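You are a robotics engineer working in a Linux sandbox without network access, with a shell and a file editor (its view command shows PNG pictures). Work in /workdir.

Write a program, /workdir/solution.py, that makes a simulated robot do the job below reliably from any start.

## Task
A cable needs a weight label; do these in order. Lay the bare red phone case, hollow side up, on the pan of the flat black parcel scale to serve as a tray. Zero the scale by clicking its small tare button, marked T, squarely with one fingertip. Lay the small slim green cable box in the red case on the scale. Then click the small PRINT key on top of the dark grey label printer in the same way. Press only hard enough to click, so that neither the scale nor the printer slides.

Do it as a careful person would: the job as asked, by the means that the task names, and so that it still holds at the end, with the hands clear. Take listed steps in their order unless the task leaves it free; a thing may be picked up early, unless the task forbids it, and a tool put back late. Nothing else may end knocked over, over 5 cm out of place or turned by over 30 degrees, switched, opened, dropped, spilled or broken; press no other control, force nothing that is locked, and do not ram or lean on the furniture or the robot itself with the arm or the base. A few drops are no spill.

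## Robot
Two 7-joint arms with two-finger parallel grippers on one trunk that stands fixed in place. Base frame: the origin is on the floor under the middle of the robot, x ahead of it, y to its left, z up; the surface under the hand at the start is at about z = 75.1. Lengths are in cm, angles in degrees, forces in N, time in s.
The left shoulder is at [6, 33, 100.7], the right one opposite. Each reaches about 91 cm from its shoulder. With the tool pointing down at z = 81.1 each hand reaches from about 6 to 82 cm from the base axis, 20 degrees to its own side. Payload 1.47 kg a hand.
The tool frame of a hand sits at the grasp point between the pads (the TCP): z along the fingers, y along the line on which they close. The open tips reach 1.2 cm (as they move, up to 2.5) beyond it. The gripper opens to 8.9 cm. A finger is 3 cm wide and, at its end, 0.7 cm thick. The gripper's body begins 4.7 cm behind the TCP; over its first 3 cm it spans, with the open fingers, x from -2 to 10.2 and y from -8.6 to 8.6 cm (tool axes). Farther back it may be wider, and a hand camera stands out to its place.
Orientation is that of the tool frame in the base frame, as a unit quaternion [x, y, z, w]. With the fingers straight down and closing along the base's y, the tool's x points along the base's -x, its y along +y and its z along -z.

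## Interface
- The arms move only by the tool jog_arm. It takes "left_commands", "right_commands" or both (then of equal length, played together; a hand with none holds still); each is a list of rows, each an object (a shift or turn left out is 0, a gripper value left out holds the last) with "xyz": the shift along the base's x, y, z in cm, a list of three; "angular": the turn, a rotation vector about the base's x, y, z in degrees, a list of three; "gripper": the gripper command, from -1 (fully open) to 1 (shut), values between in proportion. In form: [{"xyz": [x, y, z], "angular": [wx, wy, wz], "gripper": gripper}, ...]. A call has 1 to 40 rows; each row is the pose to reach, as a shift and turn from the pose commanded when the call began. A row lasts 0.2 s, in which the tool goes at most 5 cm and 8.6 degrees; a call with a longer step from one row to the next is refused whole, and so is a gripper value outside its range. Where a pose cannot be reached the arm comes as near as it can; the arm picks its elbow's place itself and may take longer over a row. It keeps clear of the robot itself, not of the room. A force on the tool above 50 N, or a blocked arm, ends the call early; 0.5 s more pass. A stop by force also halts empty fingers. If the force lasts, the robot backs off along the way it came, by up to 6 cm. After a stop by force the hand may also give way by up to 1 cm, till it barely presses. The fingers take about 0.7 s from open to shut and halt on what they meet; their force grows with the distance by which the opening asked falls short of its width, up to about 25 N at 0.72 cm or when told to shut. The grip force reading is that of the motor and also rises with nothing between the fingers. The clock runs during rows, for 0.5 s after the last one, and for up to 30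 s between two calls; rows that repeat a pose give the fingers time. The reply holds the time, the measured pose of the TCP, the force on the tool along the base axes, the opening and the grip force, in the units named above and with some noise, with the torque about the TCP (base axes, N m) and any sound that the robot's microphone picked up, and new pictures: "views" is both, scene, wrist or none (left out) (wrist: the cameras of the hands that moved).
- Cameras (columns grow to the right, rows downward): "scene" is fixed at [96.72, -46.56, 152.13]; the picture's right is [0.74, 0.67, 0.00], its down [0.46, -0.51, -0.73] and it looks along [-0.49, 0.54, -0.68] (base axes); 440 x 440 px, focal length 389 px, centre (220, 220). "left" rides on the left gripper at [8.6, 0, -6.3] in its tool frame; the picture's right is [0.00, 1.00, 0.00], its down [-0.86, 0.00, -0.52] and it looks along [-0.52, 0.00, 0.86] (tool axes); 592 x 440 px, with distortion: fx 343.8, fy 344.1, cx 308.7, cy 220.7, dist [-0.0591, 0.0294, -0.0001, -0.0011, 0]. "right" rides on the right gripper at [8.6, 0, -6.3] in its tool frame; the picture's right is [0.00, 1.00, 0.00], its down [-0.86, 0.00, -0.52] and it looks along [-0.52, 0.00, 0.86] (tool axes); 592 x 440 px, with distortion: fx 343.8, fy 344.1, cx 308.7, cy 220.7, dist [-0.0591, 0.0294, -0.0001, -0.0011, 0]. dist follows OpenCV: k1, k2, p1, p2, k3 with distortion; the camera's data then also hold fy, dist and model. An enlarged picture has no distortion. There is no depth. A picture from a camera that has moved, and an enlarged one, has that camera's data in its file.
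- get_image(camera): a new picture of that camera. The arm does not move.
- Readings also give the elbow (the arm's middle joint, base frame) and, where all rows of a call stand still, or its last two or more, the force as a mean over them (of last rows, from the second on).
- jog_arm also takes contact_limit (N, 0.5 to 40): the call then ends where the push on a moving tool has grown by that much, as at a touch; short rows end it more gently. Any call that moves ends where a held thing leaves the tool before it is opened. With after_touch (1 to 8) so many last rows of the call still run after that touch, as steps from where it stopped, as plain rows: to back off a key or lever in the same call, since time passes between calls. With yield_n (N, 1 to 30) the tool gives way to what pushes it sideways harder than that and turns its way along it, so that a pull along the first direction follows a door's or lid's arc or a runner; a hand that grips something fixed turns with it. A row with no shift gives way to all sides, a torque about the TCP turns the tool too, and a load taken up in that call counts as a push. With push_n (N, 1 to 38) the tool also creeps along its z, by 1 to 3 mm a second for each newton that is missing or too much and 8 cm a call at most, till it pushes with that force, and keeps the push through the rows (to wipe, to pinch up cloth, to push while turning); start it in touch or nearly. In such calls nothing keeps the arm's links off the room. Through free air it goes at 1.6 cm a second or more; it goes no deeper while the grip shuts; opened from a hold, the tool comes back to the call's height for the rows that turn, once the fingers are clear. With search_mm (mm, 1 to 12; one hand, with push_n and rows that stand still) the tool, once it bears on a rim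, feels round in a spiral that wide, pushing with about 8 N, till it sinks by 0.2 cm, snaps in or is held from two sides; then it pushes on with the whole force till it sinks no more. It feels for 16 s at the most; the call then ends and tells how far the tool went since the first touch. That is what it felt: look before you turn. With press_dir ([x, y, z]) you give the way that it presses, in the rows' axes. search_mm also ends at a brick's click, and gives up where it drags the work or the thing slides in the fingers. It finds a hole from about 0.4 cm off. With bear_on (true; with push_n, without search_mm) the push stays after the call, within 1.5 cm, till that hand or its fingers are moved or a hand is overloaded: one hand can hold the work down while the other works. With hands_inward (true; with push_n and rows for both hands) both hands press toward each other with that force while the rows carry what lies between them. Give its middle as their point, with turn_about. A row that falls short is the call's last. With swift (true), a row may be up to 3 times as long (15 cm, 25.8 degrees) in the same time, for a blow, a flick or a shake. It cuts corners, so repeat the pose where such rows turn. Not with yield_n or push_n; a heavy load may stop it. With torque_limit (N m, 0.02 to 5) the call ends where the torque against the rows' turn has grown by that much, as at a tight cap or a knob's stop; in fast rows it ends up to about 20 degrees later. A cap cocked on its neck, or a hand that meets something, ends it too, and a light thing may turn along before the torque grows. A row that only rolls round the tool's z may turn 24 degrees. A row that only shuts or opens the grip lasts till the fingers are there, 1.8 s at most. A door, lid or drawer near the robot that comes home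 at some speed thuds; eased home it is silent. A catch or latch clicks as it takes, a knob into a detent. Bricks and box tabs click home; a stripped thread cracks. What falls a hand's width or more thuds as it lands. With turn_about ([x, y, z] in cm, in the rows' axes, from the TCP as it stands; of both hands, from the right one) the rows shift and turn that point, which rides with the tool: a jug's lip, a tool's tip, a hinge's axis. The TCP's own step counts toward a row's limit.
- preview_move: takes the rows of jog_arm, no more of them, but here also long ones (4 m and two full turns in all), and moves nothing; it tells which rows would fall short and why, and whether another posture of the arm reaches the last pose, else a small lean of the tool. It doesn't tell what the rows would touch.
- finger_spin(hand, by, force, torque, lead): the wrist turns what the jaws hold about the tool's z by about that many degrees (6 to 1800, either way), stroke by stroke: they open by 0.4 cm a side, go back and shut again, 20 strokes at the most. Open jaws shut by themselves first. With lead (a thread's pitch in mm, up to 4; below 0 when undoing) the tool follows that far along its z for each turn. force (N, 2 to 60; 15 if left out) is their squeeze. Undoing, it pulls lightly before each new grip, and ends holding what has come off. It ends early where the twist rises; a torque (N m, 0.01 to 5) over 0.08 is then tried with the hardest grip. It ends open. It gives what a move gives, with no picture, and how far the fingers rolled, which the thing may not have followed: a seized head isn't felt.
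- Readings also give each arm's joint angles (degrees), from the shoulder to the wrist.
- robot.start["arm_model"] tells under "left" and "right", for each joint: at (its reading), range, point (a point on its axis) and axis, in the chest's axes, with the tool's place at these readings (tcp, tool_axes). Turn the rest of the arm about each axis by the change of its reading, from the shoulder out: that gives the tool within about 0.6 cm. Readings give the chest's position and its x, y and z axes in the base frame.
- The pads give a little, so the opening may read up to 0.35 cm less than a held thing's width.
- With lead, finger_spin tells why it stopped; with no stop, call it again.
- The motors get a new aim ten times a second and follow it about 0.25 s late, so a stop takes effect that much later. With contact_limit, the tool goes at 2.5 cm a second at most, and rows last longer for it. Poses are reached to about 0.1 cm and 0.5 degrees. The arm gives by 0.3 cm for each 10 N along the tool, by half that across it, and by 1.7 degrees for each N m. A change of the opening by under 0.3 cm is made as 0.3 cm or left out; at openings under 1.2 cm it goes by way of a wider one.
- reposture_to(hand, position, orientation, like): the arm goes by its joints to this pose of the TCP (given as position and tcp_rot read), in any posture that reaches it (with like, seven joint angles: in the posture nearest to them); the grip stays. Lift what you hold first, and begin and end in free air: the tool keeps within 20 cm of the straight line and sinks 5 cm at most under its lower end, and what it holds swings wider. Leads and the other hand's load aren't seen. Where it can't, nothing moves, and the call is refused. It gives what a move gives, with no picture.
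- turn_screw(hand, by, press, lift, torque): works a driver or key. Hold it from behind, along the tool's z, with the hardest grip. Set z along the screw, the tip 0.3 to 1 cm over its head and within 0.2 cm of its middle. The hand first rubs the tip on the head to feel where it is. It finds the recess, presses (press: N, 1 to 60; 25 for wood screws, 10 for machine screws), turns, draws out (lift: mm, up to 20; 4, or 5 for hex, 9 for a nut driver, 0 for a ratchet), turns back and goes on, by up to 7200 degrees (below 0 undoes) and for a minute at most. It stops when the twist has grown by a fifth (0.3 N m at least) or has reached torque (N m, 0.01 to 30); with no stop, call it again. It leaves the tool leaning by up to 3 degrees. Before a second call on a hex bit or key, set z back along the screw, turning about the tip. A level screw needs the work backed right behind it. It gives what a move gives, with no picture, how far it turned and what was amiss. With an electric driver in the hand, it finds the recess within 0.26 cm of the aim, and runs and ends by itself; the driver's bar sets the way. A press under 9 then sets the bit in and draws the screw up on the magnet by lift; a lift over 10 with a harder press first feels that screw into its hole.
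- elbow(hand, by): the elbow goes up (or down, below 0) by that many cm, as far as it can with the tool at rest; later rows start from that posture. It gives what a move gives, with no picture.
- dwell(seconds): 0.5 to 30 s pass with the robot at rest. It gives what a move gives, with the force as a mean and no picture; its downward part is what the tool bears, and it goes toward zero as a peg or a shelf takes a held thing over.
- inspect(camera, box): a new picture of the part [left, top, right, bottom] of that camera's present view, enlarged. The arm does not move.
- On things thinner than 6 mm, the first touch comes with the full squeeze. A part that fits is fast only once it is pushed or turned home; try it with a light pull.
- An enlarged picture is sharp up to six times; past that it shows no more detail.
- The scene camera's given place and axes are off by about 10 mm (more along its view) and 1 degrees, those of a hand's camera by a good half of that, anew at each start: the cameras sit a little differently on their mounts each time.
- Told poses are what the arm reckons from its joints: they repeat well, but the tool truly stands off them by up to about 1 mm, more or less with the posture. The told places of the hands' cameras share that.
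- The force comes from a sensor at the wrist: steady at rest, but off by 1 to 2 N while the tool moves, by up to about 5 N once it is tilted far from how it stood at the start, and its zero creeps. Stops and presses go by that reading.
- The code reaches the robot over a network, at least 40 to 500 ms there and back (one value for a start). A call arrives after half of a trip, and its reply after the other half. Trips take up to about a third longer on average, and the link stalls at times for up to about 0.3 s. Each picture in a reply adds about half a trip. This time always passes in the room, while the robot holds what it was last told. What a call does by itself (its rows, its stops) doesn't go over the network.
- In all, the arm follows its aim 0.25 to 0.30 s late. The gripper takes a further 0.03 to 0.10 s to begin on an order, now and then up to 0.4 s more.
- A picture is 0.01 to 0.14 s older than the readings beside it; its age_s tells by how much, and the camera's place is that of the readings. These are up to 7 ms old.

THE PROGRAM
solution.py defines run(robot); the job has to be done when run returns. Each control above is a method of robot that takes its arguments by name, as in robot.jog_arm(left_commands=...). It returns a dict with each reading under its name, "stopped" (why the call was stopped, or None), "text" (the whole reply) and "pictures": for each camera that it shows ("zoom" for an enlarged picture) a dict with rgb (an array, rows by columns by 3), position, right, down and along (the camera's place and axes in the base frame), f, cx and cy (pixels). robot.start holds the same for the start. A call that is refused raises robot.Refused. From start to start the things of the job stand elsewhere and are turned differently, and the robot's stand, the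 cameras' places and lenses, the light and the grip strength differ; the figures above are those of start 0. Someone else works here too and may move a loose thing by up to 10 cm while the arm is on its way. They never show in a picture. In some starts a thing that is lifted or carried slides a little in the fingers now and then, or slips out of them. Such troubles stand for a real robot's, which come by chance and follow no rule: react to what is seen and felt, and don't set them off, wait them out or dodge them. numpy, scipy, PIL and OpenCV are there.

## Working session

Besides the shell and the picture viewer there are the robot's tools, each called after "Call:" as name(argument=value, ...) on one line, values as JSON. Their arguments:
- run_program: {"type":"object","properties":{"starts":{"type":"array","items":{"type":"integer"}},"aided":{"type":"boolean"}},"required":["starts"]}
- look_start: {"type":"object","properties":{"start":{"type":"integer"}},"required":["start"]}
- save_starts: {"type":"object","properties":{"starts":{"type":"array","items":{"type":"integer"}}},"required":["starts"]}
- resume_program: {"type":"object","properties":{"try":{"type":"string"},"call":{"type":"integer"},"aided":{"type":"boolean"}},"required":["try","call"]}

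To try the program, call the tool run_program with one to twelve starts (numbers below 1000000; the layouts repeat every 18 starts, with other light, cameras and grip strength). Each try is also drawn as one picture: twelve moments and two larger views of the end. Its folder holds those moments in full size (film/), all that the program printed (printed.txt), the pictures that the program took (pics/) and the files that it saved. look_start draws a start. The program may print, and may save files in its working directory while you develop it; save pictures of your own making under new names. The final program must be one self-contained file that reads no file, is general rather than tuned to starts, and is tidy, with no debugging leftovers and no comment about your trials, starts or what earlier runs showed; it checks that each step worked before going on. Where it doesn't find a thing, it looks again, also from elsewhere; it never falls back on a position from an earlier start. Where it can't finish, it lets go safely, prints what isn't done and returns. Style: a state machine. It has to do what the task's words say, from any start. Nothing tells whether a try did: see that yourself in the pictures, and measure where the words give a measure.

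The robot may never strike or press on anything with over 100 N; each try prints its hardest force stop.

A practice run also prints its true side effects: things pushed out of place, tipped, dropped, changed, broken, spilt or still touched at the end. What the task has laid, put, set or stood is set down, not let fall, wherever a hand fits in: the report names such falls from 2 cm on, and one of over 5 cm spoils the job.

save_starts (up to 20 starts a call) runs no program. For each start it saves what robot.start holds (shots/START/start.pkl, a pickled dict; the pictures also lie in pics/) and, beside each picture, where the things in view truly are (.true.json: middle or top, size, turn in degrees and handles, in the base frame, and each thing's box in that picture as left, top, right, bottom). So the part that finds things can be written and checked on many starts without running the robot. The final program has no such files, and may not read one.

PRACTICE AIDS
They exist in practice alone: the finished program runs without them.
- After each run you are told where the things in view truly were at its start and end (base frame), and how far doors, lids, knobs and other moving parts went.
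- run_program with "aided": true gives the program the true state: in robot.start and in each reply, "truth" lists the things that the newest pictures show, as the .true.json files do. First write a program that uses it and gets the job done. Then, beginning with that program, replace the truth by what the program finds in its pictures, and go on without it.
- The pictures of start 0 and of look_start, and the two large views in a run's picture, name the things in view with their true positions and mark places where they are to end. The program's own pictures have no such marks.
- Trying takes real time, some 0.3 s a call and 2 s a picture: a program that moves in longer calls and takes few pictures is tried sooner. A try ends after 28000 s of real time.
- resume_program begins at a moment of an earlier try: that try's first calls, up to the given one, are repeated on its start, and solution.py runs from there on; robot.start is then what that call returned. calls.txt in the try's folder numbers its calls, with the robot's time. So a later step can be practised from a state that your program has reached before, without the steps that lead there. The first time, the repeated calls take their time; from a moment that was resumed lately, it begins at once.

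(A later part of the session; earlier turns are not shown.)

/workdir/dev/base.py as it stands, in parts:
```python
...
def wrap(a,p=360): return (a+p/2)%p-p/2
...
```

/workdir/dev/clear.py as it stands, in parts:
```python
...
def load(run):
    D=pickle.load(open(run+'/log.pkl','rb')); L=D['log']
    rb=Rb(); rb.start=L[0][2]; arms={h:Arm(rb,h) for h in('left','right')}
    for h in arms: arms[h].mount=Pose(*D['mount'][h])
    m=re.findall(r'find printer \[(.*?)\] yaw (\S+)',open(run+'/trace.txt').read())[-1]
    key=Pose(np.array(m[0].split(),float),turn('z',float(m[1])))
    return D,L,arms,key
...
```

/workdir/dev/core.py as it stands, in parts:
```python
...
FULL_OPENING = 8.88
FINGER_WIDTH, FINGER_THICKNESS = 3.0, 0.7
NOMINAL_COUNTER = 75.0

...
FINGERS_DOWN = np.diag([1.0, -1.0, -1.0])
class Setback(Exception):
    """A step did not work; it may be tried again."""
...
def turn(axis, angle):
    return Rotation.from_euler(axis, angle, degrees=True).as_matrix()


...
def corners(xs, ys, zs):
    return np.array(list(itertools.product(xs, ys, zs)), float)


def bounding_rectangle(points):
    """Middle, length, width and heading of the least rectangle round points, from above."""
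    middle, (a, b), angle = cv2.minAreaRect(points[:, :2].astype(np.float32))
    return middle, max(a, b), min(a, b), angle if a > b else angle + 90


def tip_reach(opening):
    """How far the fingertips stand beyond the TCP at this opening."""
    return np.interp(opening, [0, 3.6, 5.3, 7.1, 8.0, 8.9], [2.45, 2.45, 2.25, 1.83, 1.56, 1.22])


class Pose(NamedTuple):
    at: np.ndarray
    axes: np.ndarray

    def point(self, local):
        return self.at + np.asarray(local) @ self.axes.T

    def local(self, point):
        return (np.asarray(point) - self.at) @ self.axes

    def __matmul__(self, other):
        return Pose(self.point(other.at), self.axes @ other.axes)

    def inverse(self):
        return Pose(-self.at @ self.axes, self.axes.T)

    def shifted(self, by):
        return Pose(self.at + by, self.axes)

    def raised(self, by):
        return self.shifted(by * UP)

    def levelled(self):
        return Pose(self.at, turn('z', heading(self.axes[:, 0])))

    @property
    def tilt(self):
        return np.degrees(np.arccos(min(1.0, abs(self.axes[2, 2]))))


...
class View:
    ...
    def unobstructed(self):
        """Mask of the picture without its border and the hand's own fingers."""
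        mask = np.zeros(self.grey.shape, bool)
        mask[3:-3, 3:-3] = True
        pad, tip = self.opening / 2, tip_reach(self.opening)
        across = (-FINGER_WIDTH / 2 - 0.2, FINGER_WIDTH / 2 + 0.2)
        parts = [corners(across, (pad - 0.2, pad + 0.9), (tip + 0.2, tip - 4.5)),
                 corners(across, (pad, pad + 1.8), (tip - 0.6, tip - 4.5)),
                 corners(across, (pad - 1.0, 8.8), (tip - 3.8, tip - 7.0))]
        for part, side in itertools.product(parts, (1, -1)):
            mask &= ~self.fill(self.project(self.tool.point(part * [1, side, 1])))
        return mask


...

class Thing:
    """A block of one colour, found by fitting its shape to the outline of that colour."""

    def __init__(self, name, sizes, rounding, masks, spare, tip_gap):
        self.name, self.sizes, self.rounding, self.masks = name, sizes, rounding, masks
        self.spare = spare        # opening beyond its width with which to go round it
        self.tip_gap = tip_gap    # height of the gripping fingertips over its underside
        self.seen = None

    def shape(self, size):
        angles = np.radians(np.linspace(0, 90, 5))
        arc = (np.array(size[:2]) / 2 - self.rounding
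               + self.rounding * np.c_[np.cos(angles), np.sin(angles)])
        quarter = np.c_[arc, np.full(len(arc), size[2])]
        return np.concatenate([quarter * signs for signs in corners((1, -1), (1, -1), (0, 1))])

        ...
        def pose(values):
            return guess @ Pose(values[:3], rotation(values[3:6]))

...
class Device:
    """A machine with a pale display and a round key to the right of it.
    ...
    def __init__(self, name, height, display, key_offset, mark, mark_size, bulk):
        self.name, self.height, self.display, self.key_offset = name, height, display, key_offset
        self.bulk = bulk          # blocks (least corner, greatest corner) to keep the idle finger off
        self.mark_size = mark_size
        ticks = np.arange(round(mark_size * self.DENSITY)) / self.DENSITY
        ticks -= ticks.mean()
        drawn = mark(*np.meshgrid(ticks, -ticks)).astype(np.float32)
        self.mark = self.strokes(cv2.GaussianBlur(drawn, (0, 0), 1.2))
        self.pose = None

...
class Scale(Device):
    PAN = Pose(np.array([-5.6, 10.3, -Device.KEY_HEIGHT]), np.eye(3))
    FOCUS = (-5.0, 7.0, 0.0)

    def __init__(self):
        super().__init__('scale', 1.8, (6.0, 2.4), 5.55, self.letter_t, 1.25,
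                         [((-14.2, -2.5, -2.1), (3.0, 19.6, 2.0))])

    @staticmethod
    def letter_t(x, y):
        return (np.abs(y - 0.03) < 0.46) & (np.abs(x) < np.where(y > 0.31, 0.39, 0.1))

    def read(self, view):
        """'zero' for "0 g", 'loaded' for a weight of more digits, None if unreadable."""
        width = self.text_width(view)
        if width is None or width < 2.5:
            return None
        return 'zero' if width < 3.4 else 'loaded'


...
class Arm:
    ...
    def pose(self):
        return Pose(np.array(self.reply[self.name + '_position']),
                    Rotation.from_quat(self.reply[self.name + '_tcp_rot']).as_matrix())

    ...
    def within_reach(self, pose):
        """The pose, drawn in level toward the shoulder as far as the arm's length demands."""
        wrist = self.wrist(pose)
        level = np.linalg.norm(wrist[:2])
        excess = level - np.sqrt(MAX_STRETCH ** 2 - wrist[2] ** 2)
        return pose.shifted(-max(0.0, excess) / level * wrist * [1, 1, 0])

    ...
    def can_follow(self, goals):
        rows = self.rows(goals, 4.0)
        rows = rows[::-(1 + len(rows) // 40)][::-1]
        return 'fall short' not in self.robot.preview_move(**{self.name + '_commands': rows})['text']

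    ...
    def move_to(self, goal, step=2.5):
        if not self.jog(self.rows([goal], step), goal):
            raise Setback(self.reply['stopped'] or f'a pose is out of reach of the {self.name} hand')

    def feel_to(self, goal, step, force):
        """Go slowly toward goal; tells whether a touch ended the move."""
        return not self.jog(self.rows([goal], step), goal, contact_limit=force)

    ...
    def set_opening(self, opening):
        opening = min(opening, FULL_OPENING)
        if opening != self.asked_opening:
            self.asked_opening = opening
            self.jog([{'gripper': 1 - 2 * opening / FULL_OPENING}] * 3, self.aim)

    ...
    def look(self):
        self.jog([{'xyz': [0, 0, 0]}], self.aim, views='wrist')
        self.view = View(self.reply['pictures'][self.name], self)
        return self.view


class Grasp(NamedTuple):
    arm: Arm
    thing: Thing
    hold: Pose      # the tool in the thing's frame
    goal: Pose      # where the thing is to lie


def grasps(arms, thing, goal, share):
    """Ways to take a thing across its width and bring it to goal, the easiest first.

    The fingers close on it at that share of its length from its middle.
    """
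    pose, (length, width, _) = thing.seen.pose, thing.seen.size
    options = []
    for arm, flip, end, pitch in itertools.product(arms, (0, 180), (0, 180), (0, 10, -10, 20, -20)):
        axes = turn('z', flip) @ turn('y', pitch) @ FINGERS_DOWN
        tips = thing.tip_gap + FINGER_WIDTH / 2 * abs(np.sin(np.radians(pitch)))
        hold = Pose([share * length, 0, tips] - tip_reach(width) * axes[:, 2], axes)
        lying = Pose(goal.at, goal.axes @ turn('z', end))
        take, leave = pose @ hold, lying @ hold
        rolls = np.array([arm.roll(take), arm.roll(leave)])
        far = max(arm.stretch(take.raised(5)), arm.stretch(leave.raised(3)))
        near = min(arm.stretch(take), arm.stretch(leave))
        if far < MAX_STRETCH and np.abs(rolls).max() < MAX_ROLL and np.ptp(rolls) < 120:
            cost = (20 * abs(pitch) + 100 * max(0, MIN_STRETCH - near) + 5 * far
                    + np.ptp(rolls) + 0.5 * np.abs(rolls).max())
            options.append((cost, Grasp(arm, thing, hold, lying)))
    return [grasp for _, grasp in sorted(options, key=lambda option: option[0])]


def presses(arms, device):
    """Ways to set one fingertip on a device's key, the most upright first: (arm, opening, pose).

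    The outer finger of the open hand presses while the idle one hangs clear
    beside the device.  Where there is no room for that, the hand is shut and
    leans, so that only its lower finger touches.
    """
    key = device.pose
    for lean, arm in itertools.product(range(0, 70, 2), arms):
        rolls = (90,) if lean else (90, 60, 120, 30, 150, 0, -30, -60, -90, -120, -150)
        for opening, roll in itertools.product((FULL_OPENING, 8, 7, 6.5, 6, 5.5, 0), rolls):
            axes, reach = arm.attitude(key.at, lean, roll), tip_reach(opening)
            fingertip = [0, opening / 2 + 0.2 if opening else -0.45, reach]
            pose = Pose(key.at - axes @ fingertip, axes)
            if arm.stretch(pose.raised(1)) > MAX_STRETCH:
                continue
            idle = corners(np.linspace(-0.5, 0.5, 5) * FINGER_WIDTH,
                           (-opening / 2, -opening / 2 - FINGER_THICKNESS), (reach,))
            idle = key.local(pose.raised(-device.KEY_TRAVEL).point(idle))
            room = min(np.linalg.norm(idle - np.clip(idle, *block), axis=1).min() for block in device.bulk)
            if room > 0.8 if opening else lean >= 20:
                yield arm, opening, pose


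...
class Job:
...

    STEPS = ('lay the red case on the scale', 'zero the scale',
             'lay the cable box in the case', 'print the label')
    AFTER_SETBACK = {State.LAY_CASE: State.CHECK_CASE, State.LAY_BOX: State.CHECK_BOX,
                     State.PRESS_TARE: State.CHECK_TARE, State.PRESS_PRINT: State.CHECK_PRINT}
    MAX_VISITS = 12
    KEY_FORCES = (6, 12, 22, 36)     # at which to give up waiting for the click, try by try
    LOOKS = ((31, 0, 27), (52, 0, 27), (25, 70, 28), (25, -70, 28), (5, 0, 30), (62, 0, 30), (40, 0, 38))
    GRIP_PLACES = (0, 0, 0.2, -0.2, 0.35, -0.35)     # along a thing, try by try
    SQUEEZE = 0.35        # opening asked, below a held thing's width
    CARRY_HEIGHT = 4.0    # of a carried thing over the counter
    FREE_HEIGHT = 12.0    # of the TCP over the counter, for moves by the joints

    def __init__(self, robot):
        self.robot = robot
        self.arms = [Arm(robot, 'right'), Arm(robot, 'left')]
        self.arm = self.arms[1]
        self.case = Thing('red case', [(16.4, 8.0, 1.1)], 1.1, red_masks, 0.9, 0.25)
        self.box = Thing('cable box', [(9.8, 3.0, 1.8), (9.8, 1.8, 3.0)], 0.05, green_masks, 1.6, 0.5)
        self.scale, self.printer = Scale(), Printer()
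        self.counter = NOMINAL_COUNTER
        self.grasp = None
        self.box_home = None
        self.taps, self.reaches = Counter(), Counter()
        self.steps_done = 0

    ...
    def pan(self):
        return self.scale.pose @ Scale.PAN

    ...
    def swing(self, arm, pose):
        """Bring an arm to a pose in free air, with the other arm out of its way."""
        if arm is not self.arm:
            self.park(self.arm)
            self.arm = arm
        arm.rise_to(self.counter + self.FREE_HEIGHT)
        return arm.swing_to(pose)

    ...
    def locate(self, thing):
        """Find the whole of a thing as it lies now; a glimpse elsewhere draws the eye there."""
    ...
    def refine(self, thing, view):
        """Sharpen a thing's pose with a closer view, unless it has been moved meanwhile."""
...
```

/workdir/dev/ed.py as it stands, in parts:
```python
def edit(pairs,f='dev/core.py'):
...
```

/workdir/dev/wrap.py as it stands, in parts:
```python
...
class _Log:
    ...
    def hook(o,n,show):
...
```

```bash
cd /workdir && sed -n 760,1100p dev/core.py; cat dev/wrap.py; cat dev/sab.py; cat dev/ed.py
```

```text
    def lay_case(self):
        self.lay()
        return State.CHECK_CASE

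    def check_case(self):
        self.locate(self.case)
        if not hollow_side_up(self.case.seen):
            raise Setback('the red case lies hollow side down')
        if self.case_on_pan():
            self.read(self.scale)
        if not self.case_on_pan():
            return State.TAKE_CASE
        self.steps_done = 1
        return State.PRESS_TARE

    def press_tare(self):
        self.press(self.scale)
        return State.CHECK_TARE

    def check_tare(self):
        reading = self.read(self.scale)
        self.locate(self.case)
        if not self.case_on_pan():
            return State.TAKE_CASE
        if reading != 'zero' or not self.taps[self.scale]:
            return State.PRESS_TARE
        self.steps_done, self.taps[self.scale] = 2, 0
        return State.TAKE_BOX

    def take_box(self):
        self.steps_done = 2
        self.take(self.box, self.case_floor())
        return State.LAY_BOX

    def lay_box(self):
        self.lay()
        return State.CHECK_BOX

    def check_box(self):
        self.locate(self.box)
        self.locate(self.case)
        if not self.case_on_pan():
            return State.PUT_BOX_BACK
        if not self.box_in_case():
            return State.TAKE_BOX
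        if self.read(self.scale) != 'loaded' or not self.case_on_pan():
            return State.PUT_BOX_BACK
        self.steps_done = 3
        return State.CHECK_PRINT

    def put_box_back(self):
        self.steps_done = 0
        self.take(self.box, self.box_home)
        self.lay()
        return State.CHECK_CASE

    def press_print(self):
        self.press(self.printer)
        return State.CHECK_PRINT

    def check_print(self):
        if self.read(self.printer) != 'label' or not self.taps[self.printer]:
            return State.PRESS_PRINT
        self.steps_done = 4
        return State.DONE

    # Where things belong

    def pan(self):
        return self.scale.pose @ Scale.PAN

    def case_floor(self):
        case = self.case.seen.pose.levelled()
        return case.raised(self.pan().at[2] + 0.2 - case.at[2])

    def case_on_pan(self):
        case = self.pan().inverse() @ self.case.seen.pose
        return (np.linalg.norm(case.at[:2]) < 2.0 and abs(case.at[2]) < 0.9
                and abs(case.axes[1, 0]) < 0.3 and case.tilt < 10)

    def box_in_case(self):
        box = self.box.seen
        inside = self.case_floor().local(box.pose.point(self.box.shape(box.size)))
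        room = np.array(self.case.seen.size[:2]) / 2 - 0.3
        return np.all(np.abs(inside[:, :2]) < room) and inside[:, 2].min() < 0.8

    # Looking

    def park(self, arm):
        parked = arm.own_side(*PARKED)
        arm.rise_to(parked.at[2])
        arm.swing_to(parked)

    def swing(self, arm, pose):
        """Bring an arm to a pose in free air, with the other arm out of its way."""
        if arm is not self.arm:
            self.park(self.arm)
            self.arm = arm
        arm.rise_to(self.counter + self.FREE_HEIGHT)
        return arm.swing_to(pose)

    def views_from(self, arm, poses):
        for pose in poses:
            if MIN_STRETCH + 3 < arm.stretch(pose) < MAX_STRETCH and self.swing(arm, pose):
                arm.set_opening(FULL_OPENING)
                yield arm.look()

    def views_of(self, point):
        """Fresh views: of the point from several sides if there is one, then of the whole counter."""
        if point is not None:
            if self.arm.view and np.linalg.norm((self.arm.view.camera.at - point)[:2]) < 10:
                yield self.arm.view
            arm = min(self.arms, key=lambda arm: arm.distance(point))
            if self.arm.distance(point) < 70:
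                arm = self.arm
            yield from self.views_from(arm, [arm.aimed_at(point, *look) for look in self.LOOKS])
        for arm in sorted(self.arms, key=lambda arm: arm is not self.arm):
            yield from self.views_from(arm, [arm.own_side(*place) for place in SEARCH_VIEWS])

    def locate(self, thing):
        """Find the whole of a thing as it lies now; a glimpse elsewhere draws the eye there."""
        for _ in range(4):
            focus = thing.seen and thing.seen.pose.at
            for seen in filter(None, (thing.find(view, self.counter) for view in self.views_of(focus))):
                thing.seen = seen
                if focus is None or np.linalg.norm(seen.pose.at - focus) > (12 if seen.whole else 3):
                    self.arm.view = None
                    break
                if seen.whole:
                    return
            else:
                break
        raise Setback(f'the {thing.name} was not found')

    def read(self, device):
        """Find a device as it stands now and read it; a glimpse elsewhere draws the eye there."""
        for _ in range(4):
            focus = device.pose and device.pose.point(device.FOCUS)
            for view in self.views_of(focus):
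                pose = device.find(view, self.counter)
                if pose:
                    device.pose = pose
                    if focus is None or np.linalg.norm(pose.point(device.FOCUS) - focus) > 4:
                        break
                    reading = device.read(view)
                    if reading:
                        return reading
            else:
                break
        raise Setback(f'the {device.name} was not found or could not be read')

    # Handling

    def take(self, thing, goal):
        """Grip a thing across its width, in a way that lets the same hand lay it at goal."""
        self.locate(thing)
        thing.seen = thing.seen._replace(pose=self.resting(thing.seen.pose))
        grasp = self.hover(thing, goal)
        arm, hold, size = grasp.arm, grasp.hold, thing.seen.size
        for height, opening in (4.5, FULL_OPENING), (size[2] + 0.6, size[1] + thing.spare):
            self.refine(thing, arm.look())
            tool = thing.seen.pose @ hold
            arm.set_opening(opening)
            arm.move_to(tool.shifted(height * thing.seen.pose.axes[:, 2]))
        if arm.feel_to(tool, 0.2, 3.0) and arm.pose.at[2] > tool.at[2] + 0.3 * size[2]:
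            raise Setback(f'the fingers met something on their way round the {thing.name}')
        self.refine(thing, arm.look())
        arm.set_opening(size[1] - self.SQUEEZE)
        self.grasp = grasp
        if not arm.holding:
            raise Setback(f'the fingers missed the {thing.name}')
        self.reaches[thing] = 0
        if thing is self.box and self.box_home is None:
            self.box_home = thing.seen.pose

    def resting(self, pose):
        """A measured pose without the slight tilt and height that are only noise."""
        if pose.tilt > 5:
            return pose
        above = pose.at[2] - self.counter
        return pose.levelled().raised(-above if above < 0.5 else 0)

    def hover(self, thing, goal):
        """Bring a hand over the thing for the first grasp that the arm can carry through."""
        share = self.GRIP_PLACES[self.reaches[thing] % len(self.GRIP_PLACES)]
        self.reaches[thing] += 1
        for grasp in grasps(self.arms, thing, goal, share)[:8]:
            arm, take, leave = grasp.arm, thing.seen.pose @ grasp.hold, grasp.goal @ grasp.hold
            if (self.swing(arm, arm.within_reach(take.raised(self.FREE_HEIGHT)))
                    and arm.can_follow([take, take.raised(4), leave.raised(2), leave])):
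                return grasp
        raise Setback(f'no hand can bring the {thing.name} to its place')

    def refine(self, thing, view):
        """Sharpen a thing's pose with a closer view, unless it has been moved meanwhile."""
        before = thing.seen
        seen = thing.find(view, self.counter, (before.pose, before.size)) or thing.find(view, self.counter)
        if not seen:
            if self.reaches[thing] > 2:
                return      # shows from afar every time, so only glare can hide it from here
            raise Setback(f'the {thing.name} is out of sight')
        offset = before.pose.inverse() @ seen.pose
        if np.linalg.norm(offset.at[:2]) + abs(offset.axes[1, 0]) * before.size[0] / 2 > 1.0:
            thing.seen = seen
            raise Setback(f'the {thing.name} is not where it was')
        outlines = before.outlines + seen.outlines
        pose = thing.fit(outlines, before.pose, before.size)
        thing.seen = before._replace(pose=self.resting(pose), outlines=outlines)

    def lay(self):
        """Carry the held thing low over the counter to its goal and set it down there."""
        arm, thing, _, goal = self.grasp
        start = thing.seen.pose.levelled()
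        height = max(self.counter + self.CARRY_HEIGHT, start.at[2] + 1.5)
        for place, step in (start, 1.2), (goal, 2.5):
            arm.move_to(place.raised(height - place.at[2]) @ self.grasp.hold, step)
            self.check_hold()
        arm.move_to(goal.raised(1.2) @ self.grasp.hold, 1.0)
        self.let_go()

    def check_hold(self):
        """Make sure that the thing is still held, and see how it sits in the fingers now."""
        arm, thing, hold, _ = self.grasp
        view = arm.look()
        if not arm.holding:
            raise Setback(f'the {thing.name} slipped out of the fingers')
        seen = thing.find(view, self.counter, (arm.pose @ hold.inverse(), thing.seen.size))
        if seen:
            slip = hold @ arm.pose.inverse() @ seen.pose
            pitch = np.degrees(np.arcsin(slip.axes[0, 2]))
            if np.linalg.norm(slip.at) > 0.4 or abs(pitch) > 4:
                slip = Pose(slip.at * [1, 0, 1], turn('y', pitch))
                self.grasp = self.grasp._replace(hold=slip.inverse() @ hold)

    def let_go(self):
        """Lower whatever is held till it bears, open the fingers and lift the hand clear."""
        if self.grasp:
            arm, thing, hold, _ = self.grasp
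            self.grasp = None
            while arm.holding:
                drop = (arm.pose @ hold.inverse()).at[2] - self.counter
                if drop < -0.2 or arm.feel_to(arm.aim.raised(-min(3.0, drop + 0.5)), 0.1, 2.0):
                    break
            thing.seen = thing.seen._replace(pose=arm.pose @ hold.inverse())
            arm.set_opening(thing.seen.size[1] + thing.spare)
        self.arm.rise_to(self.counter + self.FREE_HEIGHT)

    def press(self, device):
        """Push a device's key straight down with one fingertip, in small steps till it clicks."""
        arms = sorted(self.arms, key=lambda arm: arm is not self.arm)
        for arm, opening, pose in itertools.islice(presses(arms, device), 12):
            above = arm.within_reach(pose.raised(self.FREE_HEIGHT))
            if self.swing(arm, above) and arm.can_follow([pose.raised(1), pose.raised(-0.5)]):
                break
        else:
            raise Setback(f'no fingertip reaches the key of the {device.name}')
        arm.set_opening(opening)
        arm.move_to(arm.within_reach(pose.raised(3)))
        arm.move_to(pose.raised(0.6), 0.6)
        limit = self.KEY_FORCES[min(self.taps[device], len(self.KEY_FORCES) - 1)]
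        self.taps[device] += 1
        free, _ = arm.nudge_down(0.15)
        for _ in range(30):
            force, clicked = arm.nudge_down(0.15)
            if clicked or force - free > limit or arm.pose.at[2] < pose.at[2] - 1.0:
                break
        if clicked:
            arm.nudge_down(0.3)    # the rest of the key's travel
        else:
            print(f'no click from the {device.name} at {force - free:.1f} N')
        arm.move_to(pose.raised(1))
        arm.move_to(above)


def run(robot):
    Job(robot).run()


# ---- development wrapper
import pickle as _pk, time as _tm
np.set_printoptions(precision=2,suppress=True,linewidth=200)
class _Log:
    def __init__(s,r): s.r=r; s.start=r.start; s.Refused=r.Refused; s.log=[('start',{},r.start)]; s.txt=open('trace.txt','w')
    def say(s,*a): print(*a,file=s.txt,flush=True)
    def __getattr__(s,n):
        def f(**k):
            try: l=getattr(s.r,n)(**k)
            except s.r.Refused as e:
                s.say('   REFUSED',n,e); s.log.append((n,k,str(e))); raise
            s.log.append((n,k,l))
            h=k.get('hand') or ('left' if 'left_commands' in k else 'right')
            if n=='preview_move': s.say('   %d preview'%(len(s.log)-1),l['text'][:200])
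            elif h+'_position' in l:
                s.say('   %d'%(len(s.log)-1),n[:3],h[0],'t',l['t'],l[h+'_position'],[round(v) for v in l[h+'_joint angles']],'F',l[h+'_wrist_force'],'w',l[h+'_gripper_width'],l[h+'_gripper_force'],'PIC' if l.get('pictures') else '','CL' if 'contact_limit' in k else '',(l['stopped'] or '')[:110],{a:b for a,b in l.items() if a not in s.start and 'allow' not in a and 'mean' not in a and 'stopped' not in a} or '')
            return l
        return f
def _P(p): return None if p is None else '%s yaw %.1f tilt %.1f'%(p.at,heading(p.axes[:,0]),p.tilt)
def run(robot):
    L=_Log(robot); job=Job(L); t0=_tm.time()
    def hook(o,n,show):
        g=getattr(o,n)
        def f(*a,**k):
            try: r=g(*a,**k)
            except Setback as e:
                if n.upper() in State.__members__: L.say('SETBACK',n,e)
                raise
            L.say(show(r)); return r
        setattr(o,n,f)
    for s in State:
        if s is not State.DONE: hook(job,s.name.lower(),lambda r,s=s:'STATE %s -> %s'%(s.name,r.name))
    hook(job,'survey',lambda r:'SURVEYED counter %.2f'%job.counter)
    hook(job,'refine',lambda r:' refined case %s | box %s'%(_P(job.case.seen and job.case.seen.pose),_P(job.box.seen and job.box.seen.pose)))
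    hook(job,'check_hold',lambda r:' hold %s'%_P(job.grasp.hold))
    for t in job.case,job.box: hook(t,'find',lambda r,t=t:' find %s %s'%(t.name,r and '%s %s ov %.2f vis %.2f'%(_P(r.pose),r.size,r.overlap,r.visible)))
    for t in job.scale,job.printer:
        hook(t,'find',lambda r,t=t:' find %s %s'%(t.name,_P(r))); hook(t,'read',lambda r,t=t:' read %s %s'%(t.name,r))
    try: job.run()
    finally:
        L.say('real',_tm.time()-t0)
        _pk.dump({'log':L.log,'mount':{a.name:tuple(a.mount) for a in job.arms},'counter':job.counter},open('log.pkl','wb'))


# ---- deliberate drops (practice only)
_move=Arm.move_to; _lay=Job.lay; _S={'job':None,'n':Counter(),'rng':None}
def _lay2(self):
    _S['job']=self
    if _S['rng'] is None: _S['rng']=np.random.default_rng(int(self.counter*1e4))
    return _lay(self)
def _move2(arm,goal,step=2.5):
    job=_S['job']; dist=np.linalg.norm((goal.at-arm.aim.at)[:2])
    if job and job.grasp and dist>7 and _S['n'][job.grasp.thing]<2:
        k=_S['n'][job.grasp.thing]; _S['n'][job.grasp.thing]+=1
        left=min(dist-3,_S['rng'].uniform(8,15) if k==0 else _S['rng'].uniform(3,9))
        rows=arm.rows([goal],step); rows=rows[:max(2,int(round(len(rows)*(1-left/dist))))]
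        rows[-1]['gripper']=1-2*min(FULL_OPENING,arm.opening+1.5)/FULL_OPENING
        arm.jog(rows,goal); arm.aim=arm.pose
        raise Setback('DROPPED %s %.1f cm short'%(job.grasp.thing.name,left))
    return _move(arm,goal,step)
Arm.move_to=_move2; Job.lay=_lay2
def edit(pairs,f='dev/core.py'):
    s=open(f).read()
    for p in pairs:
        if len(p)==2:
            assert s.count(p[0])==1,(s.count(p[0]),p[0]); s=s.replace(*p)
        else:
            assert s.count(p[0])==1,(s.count(p[0]),p[0]); i=s.index(p[0]); j=s.index(p[1],i+len(p[0])); s=s[:i]+p[2]+s[j:]
    open(f,'w').write(s)
```

```bash
cd /workdir && cp dev/core.py solution.py && cp dev/core.py dev/core_v2.py && ls shots | head -40 | tr '\n' ' ' && ls shots/0 shots/0/pics && python3 -c "
import json,glob
d=json.load(open(glob.glob('shots/0/pics/*scene*.true.json')[0]))
print(json.dumps(d)[:2500])"
```

```text
0 1 10 11 12 13 14 15 16 17 2 3 4 5 6 7 8 9 shots/0:
pics
start.pkl

shots/0/pics:
000_left.json
000_left.png
000_left.true.json
000_right.json
000_right.png
000_right.true.json
000_scene.json
000_scene.png
000_scene.true.json
{"time_s": 0.0, "things": [{"name": "bare phone case", "centre": [33.0, 12.7, 75.6], "size": [8.0, 16.4, 1.1], "yaw": -147.0, "tilt": 0, "foot_top_z": [75.1, 76.2], "box": [174, 188, 211, 229]}, {"name": "parcel scale pan", "top": [48.4, -11.5, 76.9], "size": [14.6, 14.0], "yaw": -96.0}, {"name": "parcel scale tare button", "centre": [37.4, -15.8, 77.0], "handles": [[37.4, -15.8, 77.1]], "moves": "slides", "axis": [0.0, 0.0, -1.0], "now": -0.0, "shut_open": [0.0, 0.2], "box": [120, 265, 128, 271]}, {"name": "cable box", "centre": [47.2, 13.3, 76.0], "size": [3.0, 9.8, 1.8], "yaw": -18.0, "tilt": 0, "foot_top_z": [75.1, 76.9], "box": [213, 217, 249, 240]}, {"name": "red phone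 case", "top": [33.0, 12.7, 75.3], "size": [7.6, 16.0], "yaw": -147.0}, {"name": "print key", "centre": [88.8, 0.3, 83.3], "handles": [[88.8, 0.3, 83.5]], "moves": "slides", "axis": [0.0, 0.0, -1.0], "now": -0.0, "shut_open": [0.0, 0.2], "box": [344, 331, 356, 342]}, {"name": "parcel scale", "centre": [46.6, -11.3, 76.0], "size": [17.0, 22.0, 1.8], "yaw": -96.0, "tilt": 0, "foot_top_z": [75.1, 76.9], "box": [112, 239, 215, 326]}, {"name": "screen glass", "centre": [59.1, -25.8, 76.1], "size": [6.9, 14.7, 0.0], "yaw": -96.0, "tilt": 0, "foot_top_z": [76.0, 76.1], "box": [119, 321, 184, 388]}, {"name": "customer phone", "centre": [59.1, -25.8, 75.5], "size": [7.3, 1.0, 15.2], "yaw": -96.0, "tilt": 90, "foot_top_z": [75.1, 76.0], "box": [118, 320, 185, 392]}, {"name": "sponge", "centre": [56.6, -38.6, 76.7], "corners": [[60.8, -42.0, 76.7], [61.4, -36.1, 76.7], [52.5, -35.1, 76.7], [51.9, -41.1, 76.7]], "top_z": 78.2, "box": [64, 360, 118, 421]}, {"name": "packed phone case", "centre": [63.6, 3.4, 75.7], "size": [10.2, 23.5, 1.2], "yaw": -96.0, "tilt": 0, "foot_top_z": [75.1, 76.3], "box": [208, 245, 302, 324]}, {"name": "empty yellow-topped sleeve", "centre": [64.7, 16.3, 75.2], "corners": [[76.7, 9.7, 75.1], [77.8, 20.2, 75.2], [54.5, 22.8, 75.2], [53.3, 12.3, 75.2]], "top_z": 75.4, "box": [246, 225, 342, 297]}, {"name": "bare phone case", "centre": [63.7, 29.0, 75.6], "size": [8.0, 16.4, 1.1], "yaw": -92.0, "tilt": 0, "foot_top_z": [75.1, 76.2], "box": [282, 207, 345, 250]}, {"name": "bare phone case", "centre": [64.7, 38.5, 75.6], "size": [8.0, 16.4, 1.1], "yaw": -98.0, "tilt": 0, "foot_top_z": [75.1, 76.2], "box": [304, 193, 364, 234]}]}
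```

```bash
cd /workdir && cat > dev/neigh.py <<'E'
import json,glob,numpy as np,cv2
def poly(t):
    if 'corners' in t: return np.array(t['corners'])[:,:2],t['top_z']
    if 'foot_top_z' not in t: return None
    s=t['size']; a=np.radians(t['yaw']); R=np.array([[np.cos(a),-np.sin(a)],[np.sin(a),np.cos(a)]])
    w,l=s[0],(s[2] if t['tilt']>45 else s[1])
    return np.array([[1,1],[1,-1],[-1,-1],[-1,1]])*[w/2,l/2]@R.T+t['centre'][:2],t['foot_top_z'][1]
def dens(p): return np.concatenate([np.linspace(p[i],p[(i+1)%4],30) for i in range(4)])
for s in range(18):
    T={}
    for f in glob.glob(f'shots/{s}/pics/*.true.json'):
        for t in json.load(open(f))['things']: T[(t['name'],tuple(t.get('centre',t.get('top'))))]=t
    T=list(T.values())
    red=[t for t in T if t['name']=='red phone case'][0]
    case=[t for t in T if t['name']=='bare phone case' and abs(t['centre'][0]-red['top'][0])+abs(t['centre'][1]-red['top'][1])<1][0]
    box=[t for t in T if t['name']=='cable box'][0]
    key=[t for t in T if t['name']=='print key']
    for me in case,box:
        P=dens(poly(me)[0]); out=[]
        for t in T:
            if t is me or poly(t) is None: continue
            Q,top=poly(t); d=np.linalg.norm(P[:,None]-dens(Q)[None],axis=2).min()
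            if d<16: out.append((round(d,1),t['name'][:14],round(top-me['foot_top_z'][0],1)))
        print(s,me['name'][:5],'key',key and round(np.linalg.norm(np.subtract(key[0]['centre'],me['centre'])[:2])),' '.join('%s/%s/h%s'%o for o in sorted(out)))
E
python3 dev/neigh.py
```

```text
0 bare  key 57 3.6/cable box/h1.8 5.9/parcel scale/h1.8 11.4/packed phone c/h1.2 13.2/empty yellow-t/h0.3
0 cable key 44 3.6/bare phone cas/h1.1 3.7/empty yellow-t/h0.3 4.6/packed phone c/h1.2 9.4/bare phone cas/h1.1 10.9/parcel scale/h1.8
1 bare  key 55 6.5/parcel scale/h1.8 8.5/cable box/h1.8 10.5/empty yellow-t/h0.3 12.3/packed phone c/h1.2 13.6/bare phone cas/h1.2
1 cable key 57 8.5/bare phone cas/h1.2 9.2/bare phone cas/h1.2 10.2/bare phone cas/h1.2 11.0/empty yellow-t/h0.3
2 bare  key 49 2.5/packed phone c/h1.2 3.3/empty yellow-t/h0.3 5.9/cable box/h1.8 6.7/parcel scale/h1.8 14.9/bare phone cas/h1.1
2 cable key 53 5.9/bare phone cas/h1.1 9.9/empty yellow-t/h0.3 10.7/bare phone cas/h1.1 11.4/bare phone cas/h1.1 15.5/packed phone c/h1.2
3 bare  key 47 1.5/packed phone c/h1.2 2.0/parcel scale/h1.8 2.9/cable box/h1.8 6.7/empty yellow-t/h0.3 14.1/bare phone cas/h1.1
3 cable key 50 2.9/bare phone cas/h1.1 5.7/bare phone cas/h1.1 7.1/empty yellow-t/h0.3 9.2/bare phone cas/h1.1 13.0/packed phone c/h1.2
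4 bare  key 57 2.4/cable box/h1.8 5.2/parcel scale/h1.8 13.8/empty yellow-t/h0.3 14.2/packed phone c/h1.2
4 cable key 60 2.4/bare phone cas/h1.1
5 bare  key 48 1.8/packed phone c/h1.2 2.0/empty yellow-t/h0.3 7.5/bare phone cas/h1.1 12.4/parcel scale/h1.8
5 cable key 68 
6 bare  key 59 3.0/parcel scale/h1.8
6 cable key 50 7.1/empty yellow-t/h0.3 7.9/bare phone cas/h1.1 9.2/bare phone cas/h1.1 13.4/packed phone c/h1.2
7 bare  key 54 7.2/empty yellow-t/h0.3 7.2/packed phone c/h1.2 10.5/bare phone cas/h1.1 14.3/parcel scale/h1.8
7 cable key 61 6.8/bare phone cas/h1.1 12.0/bare phone cas/h1.1
8 bare  key 58 1.4/parcel scale/h1.8
8 cable key 65 14.1/bare phone cas/h1.1 15.8/bare phone cas/h1.1
9 bare  key 50 4.0/packed phone c/h1.2 4.5/empty yellow-t/h0.3 6.9/parcel scale/h1.8 15.0/cable box/h1.8 15.4/bare phone cas/h1.1
9 cable key 54 5.3/bare phone cas/h1.1 8.7/empty yellow-t/h0.3 15.0/bare phone cas/h1.1
10 bare  key 58 5.3/bare phone cas/h1.1 5.7/cable box/h1.8 7.1/bare phone cas/h1.1
10 cable key 45 5.7/bare phone cas/h1.1 5.8/bare phone cas/h1.1 7.4/packed phone c/h1.2 15.8/bare phone cas/h1.1
11 bare  key 50 3.9/bare phone cas/h1.1 4.7/bare phone cas/h1.1 4.9/empty yellow-t/h0.3 9.0/packed phone c/h1.2 10.2/cable box/h1.8
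11 cable key 72 10.2/bare phone cas/h1.1
12 bare  key 50 3.9/packed phone c/h1.2 4.8/empty yellow-t/h0.3 5.8/parcel scale/h1.8
12 cable key 69 
13 bare  key 47 2.0/packed phone c/h1.2 4.1/parcel scale/h1.8 6.0/empty yellow-t/h0.3 13.9/bare phone cas/h1.1
13 cable key 67 12.9/bare phone cas/h1.1 15.5/bare phone cas/h1.1
14 bare  key 51 1.5/parcel scale/h1.8 9.1/empty yellow-t/h0.3 9.1/packed phone c/h1.2 9.5/cable box/h1.8 14.9/bare phone cas/h1.1
14 cable key 65 9.5/bare phone cas/h1.1
15 bare  key 49 3.2/empty yellow-t/h0.3 4.8/cable box/h1.8 5.1/packed phone c/h1.2 5.6/parcel scale/h1.8 10.8/bare phone cas/h1.2
15 cable key 53 4.8/bare phone cas/h1.2 6.9/bare phone cas/h1.2 6.9/empty yellow-t/h0.3 9.8/bare phone cas/h1.2
16 bare  key 55 5.2/parcel scale/h1.8 8.5/packed phone c/h1.2 10.2/empty yellow-t/h0.3
16 cable key 67 11.2/bare phone cas/h1.1 15.0/bare phone cas/h1.1
17 bare  key 47 2.3/cable box/h1.8 3.6/parcel scale/h1.8 4.6/packed phone c/h1.2 6.4/empty yellow-t/h0.3 11.0/bare phone cas/h1.1
17 cable key 59 2.3/bare phone cas/h1.1
```

```bash
cd /workdir && cat > dev/e.py <<'E'
import sys; sys.path.insert(0,'dev')
from ed import edit
edit([
('''FINGER_WIDTH, FINGER_THICKNESS = 3.0, 0.7
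''','''FINGER_WIDTH, TIP_THICKNESS = 3.0, 0.7
TIP_LENGTH, FINGER_THICKNESS = 0.6, 1.8   # a finger thickens just behind its tip
'''),
('''def bounding_rectangle(points):''','''def clearance(points, block):
    """Least distance from the points to a block, told by its least and its greatest corner."""
    return np.linalg.norm(points - np.clip(points, *block), axis=1).min()


def bounding_rectangle(points):'''),
('''class Pose(NamedTuple):''','''def finger_edges(ys, z):
    """Points across the width of fingers whose faces lie at ys."""
    return corners(np.linspace(-0.5, 0.5, 5) * FINGER_WIDTH, ys, (z,))


class Pose(NamedTuple):'''),
('''(pad - 0.2, pad + 0.9), (tip + 0.2, tip - 4.5)),
                 corners(across, (pad, pad + 1.8), (tip - 0.6, tip - 4.5)),''','''(pad - 0.2, pad + TIP_THICKNESS + 0.2), (tip + 0.2, tip - 4.5)),
                 corners(across, (pad, pad + FINGER_THICKNESS), (tip - TIP_LENGTH, tip - 4.5)),'''),
('''class Thing:
''','''    def shape(self''','''class Grip(NamedTuple):
    tips: tuple         # the point between the gripping fingertips, in the thing's frame
    width: float        # of what lies between them
    opening: float      # with which to go round it

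    def flanks(self):
        """Points on the outer sides of the fingers just before they close."""
        pad, raised = self.opening / 2, tip_reach(self.width) - tip_reach(self.opening)
        steps = (pad + TIP_THICKNESS, raised), (pad + FINGER_THICKNESS, raised + TIP_LENGTH)
        return np.concatenate([finger_edges((-y, y), z) for y, z in steps]) + self.tips


def case_grips(length, width, _):
    """Across the middle of the case, by either of its long walls, or across it toward an end."""
    wall = 0.2
    across = [Grip((share * length, 0, 0.25), width, FULL_OPENING) for share in (0, 0.25, -0.25)]
    walls = [Grip((0, side * (width - wall) / 2, 0.4), wall, 2.4) for side in (1, -1)]
    return across[:1] + walls + across[1:]


def box_grips(length, width, height):
    """Across the middle of the box, across it toward an end, or with the very tips."""
    deep = [Grip((share * length, 0, 0.5), width, width + 1.6) for share in (0, 0.25, -0.25)]
    return deep + [Grip((0, 0, height - 0.55), width, width + 0.8)]


class Thing:
    """A block of one colour, found by fitting its shape to the outline of that colour."""

    def __init__(self, name, sizes, rounding, masks, grips):
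        self.name, self.sizes, self.rounding = name, sizes, rounding
        self.masks, self.grips = masks, grips
        self.seen = None

'''),
('''    FOCUS = (-5.0, 7.0, 0.0)
''','''    BODY = ((-14.2, -2.5, -2.1), (3.0, 19.6, -Device.KEY_HEIGHT))
    FOCUS = (-5.0, 7.0, 0.0)
'''),
('''        opening = min(opening, FULL_OPENING)
''','''        opening = min(max(opening, 0.0), FULL_OPENING)
'''),
('''    thing: Thing
    hold: Pose ''','''    thing: Thing
    grip: Grip
    hold: Pose '''),
('''def grasps(arms, thing, goal, share):''','''        lying = Pose(goal.at''','''def grasps(arms, thing, grip, goal):
    """Ways to take a thing with this grip and bring it to goal, the easiest first."""
    options = []
    for arm, flip, end, pitch in itertools.product(arms, (0, 180), (0, 180), (0, 10, -10, 20, -20)):
        axes = turn('z', flip) @ turn('y', pitch) @ FINGERS_DOWN
        hold = Pose(grip.tips - tip_reach(grip.width) * axes[:, 2], axes)
        hold = hold.raised(FINGER_WIDTH / 2 * abs(axes[2, 0]))
'''),
('''take, leave = pose @ hold, lying @ hold''','''take, leave = thing.seen.pose @ hold, lying @ hold'''),
('''Grasp(arm, thing, hold, lying)''','''Grasp(arm, thing, grip, hold, lying)'''),
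('''            idle = corners(np.linspace''','''            if room > 0.8''','''            idle = finger_edges((-opening / 2, -opening / 2 - TIP_THICKNESS), reach)
            idle = key.local(pose.raised(-device.KEY_TRAVEL).point(idle))
            room = min(clearance(idle, block) for block in device.bulk)
'''),
('''red_masks, 0.9, 0.25)''','''red_masks, case_grips)'''),
('''green_masks, 1.6, 0.5)''','''green_masks, box_grips)'''),
('''    GRIP_PLACES = (0, 0, 0.2, -0.2, 0.35, -0.35)     # along a thing, try by try
''',''),
('''< 2.0 and abs(case.at[2]) < 0.9
''','''< 2.0 and case.at[2] < 0.9
'''),
('''    def take(self, thing, goal):''','''    def refine(self''','''    def take(self, thing, goal):
        """Grip a thing in a way that lets the same hand lay it at goal."""
        self.locate(thing)
        thing.seen = thing.seen._replace(pose=self.resting(thing.seen.pose))
        grasp = self.hover(thing, goal)
        arm, grip = grasp.arm, grasp.grip
        for height, opening in (4.5, FULL_OPENING), (thing.seen.size[2] + 0.6, grip.opening):
            self.refine(thing, arm.look())
            tool = thing.seen.pose @ grasp.hold
            arm.set_opening(opening)
            arm.move_to(tool.shifted(height * thing.seen.pose.axes[:, 2]))
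        if arm.feel_to(tool, 0.2, 3.0) and arm.pose.at[2] > tool.at[2] + 0.2 * thing.seen.size[2]:
            raise Setback(f'the fingers met something on their way round the {thing.name}')
        self.refine(thing, arm.look())
        arm.set_opening(grip.width - self.SQUEEZE)
        self.grasp = grasp
        if not arm.holding:
            raise Setback(f'the fingers missed the {thing.name}')
        self.reaches[thing] = 0
        if thing is self.box and self.box_home is None:
            self.box_home = thing.seen.pose

    def resting(self, pose):
        """A measured pose without the slight tilt and height that are only noise."""
        if pose.tilt > 5:
            return pose
        on_scale = np.abs(self.pan().local(pose.at)[:2]).max() < 8
        above = pose.at[2] - (self.pan().at[2] if on_scale else self.counter)
        return pose.levelled().raised(-above if above < 0.5 else 0)

    def room_for(self, thing, grip):
        """How far the open fingers stay from the scale and from the other loose thing."""
        fingers = thing.seen.pose.point(grip.flanks())
        room = clearance(self.scale.pose.local(fingers), Scale.BODY)
        if thing is self.case and self.box.seen:
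            shape = self.box.shape(self.box.seen.size)
            room = min(room, clearance(self.box.seen.pose.local(fingers), (shape.min(0), shape.max(0))))
        return room

    def hover(self, thing, goal):
        """Bring a hand over the thing for the first grasp that the arm can carry through.

        Grips with room for the fingers come first; after two vain reaches the others have their turn.
        """
        grips = sorted(thing.grips(*thing.seen.size), key=lambda grip: -min(0.3, self.room_for(thing, grip)))
        grip = grips[max(0, self.reaches[thing] - 1) % len(grips)]
        self.reaches[thing] += 1
        for grasp in grasps(self.arms, thing, grip, goal)[:8]:
            arm, take, leave = grasp.arm, thing.seen.pose @ grasp.hold, grasp.goal @ grasp.hold
            if (self.swing(arm, arm.within_reach(take.raised(self.FREE_HEIGHT)))
                    and arm.can_follow([take, take.raised(4), leave.raised(2), leave])):
                return grasp
        raise Setback(f'no hand can bring the {thing.name} to its place')

'''),
('''        arm, thing, _, goal = self.grasp
''','''        arm, thing, _, _, goal = self.grasp
'''),
('''        arm, thing, hold, _ = self.grasp
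        view''','''        arm, thing, _, hold, _ = self.grasp
        view'''),
('''            arm, thing, hold, _ = self.grasp
''','''            arm, thing, grip, hold, _ = self.grasp
'''),
('''arm.set_opening(thing.seen.size[1] + thing.spare)''','''arm.set_opening(grip.opening)'''),
('''from the scale and from the other loose thing."""''','''from the scale and, round the case, from the cable box."""'''),
('''# blocks (least corner, greatest corner) to keep the idle finger off''','''# blocks to keep the idle finger off'''),
])
edit([("""    hook(job,'check_hold'""","""    hook(job,'hover',lambda r:' GRIP %s %s room %.2f'%(r.thing.name,r.grip,job.room_for(r.thing,r.grip)))
    hook(job,'check_hold'""")],'dev/wrap.py')
E
python3 dev/e.py && python3 -m pyflakes dev/core.py; grep -n "spare\|tip_gap\|GRIP_PLACES" dev/*.py | grep -v core_v | head; cat dev/core.py dev/wrap.py dev/sab.py > solution.py; python3 -c "import solution"
```

```text
dev/e.py:86:('''    GRIP_PLACES = (0, 0, 0.2, -0.2, 0.35, -0.35)     # along a thing, try by try
dev/e.py:155:('''arm.set_opening(thing.seen.size[1] + thing.spare)''','''arm.set_opening(grip.opening)'''),
python3.13: No module named pyflakes
```

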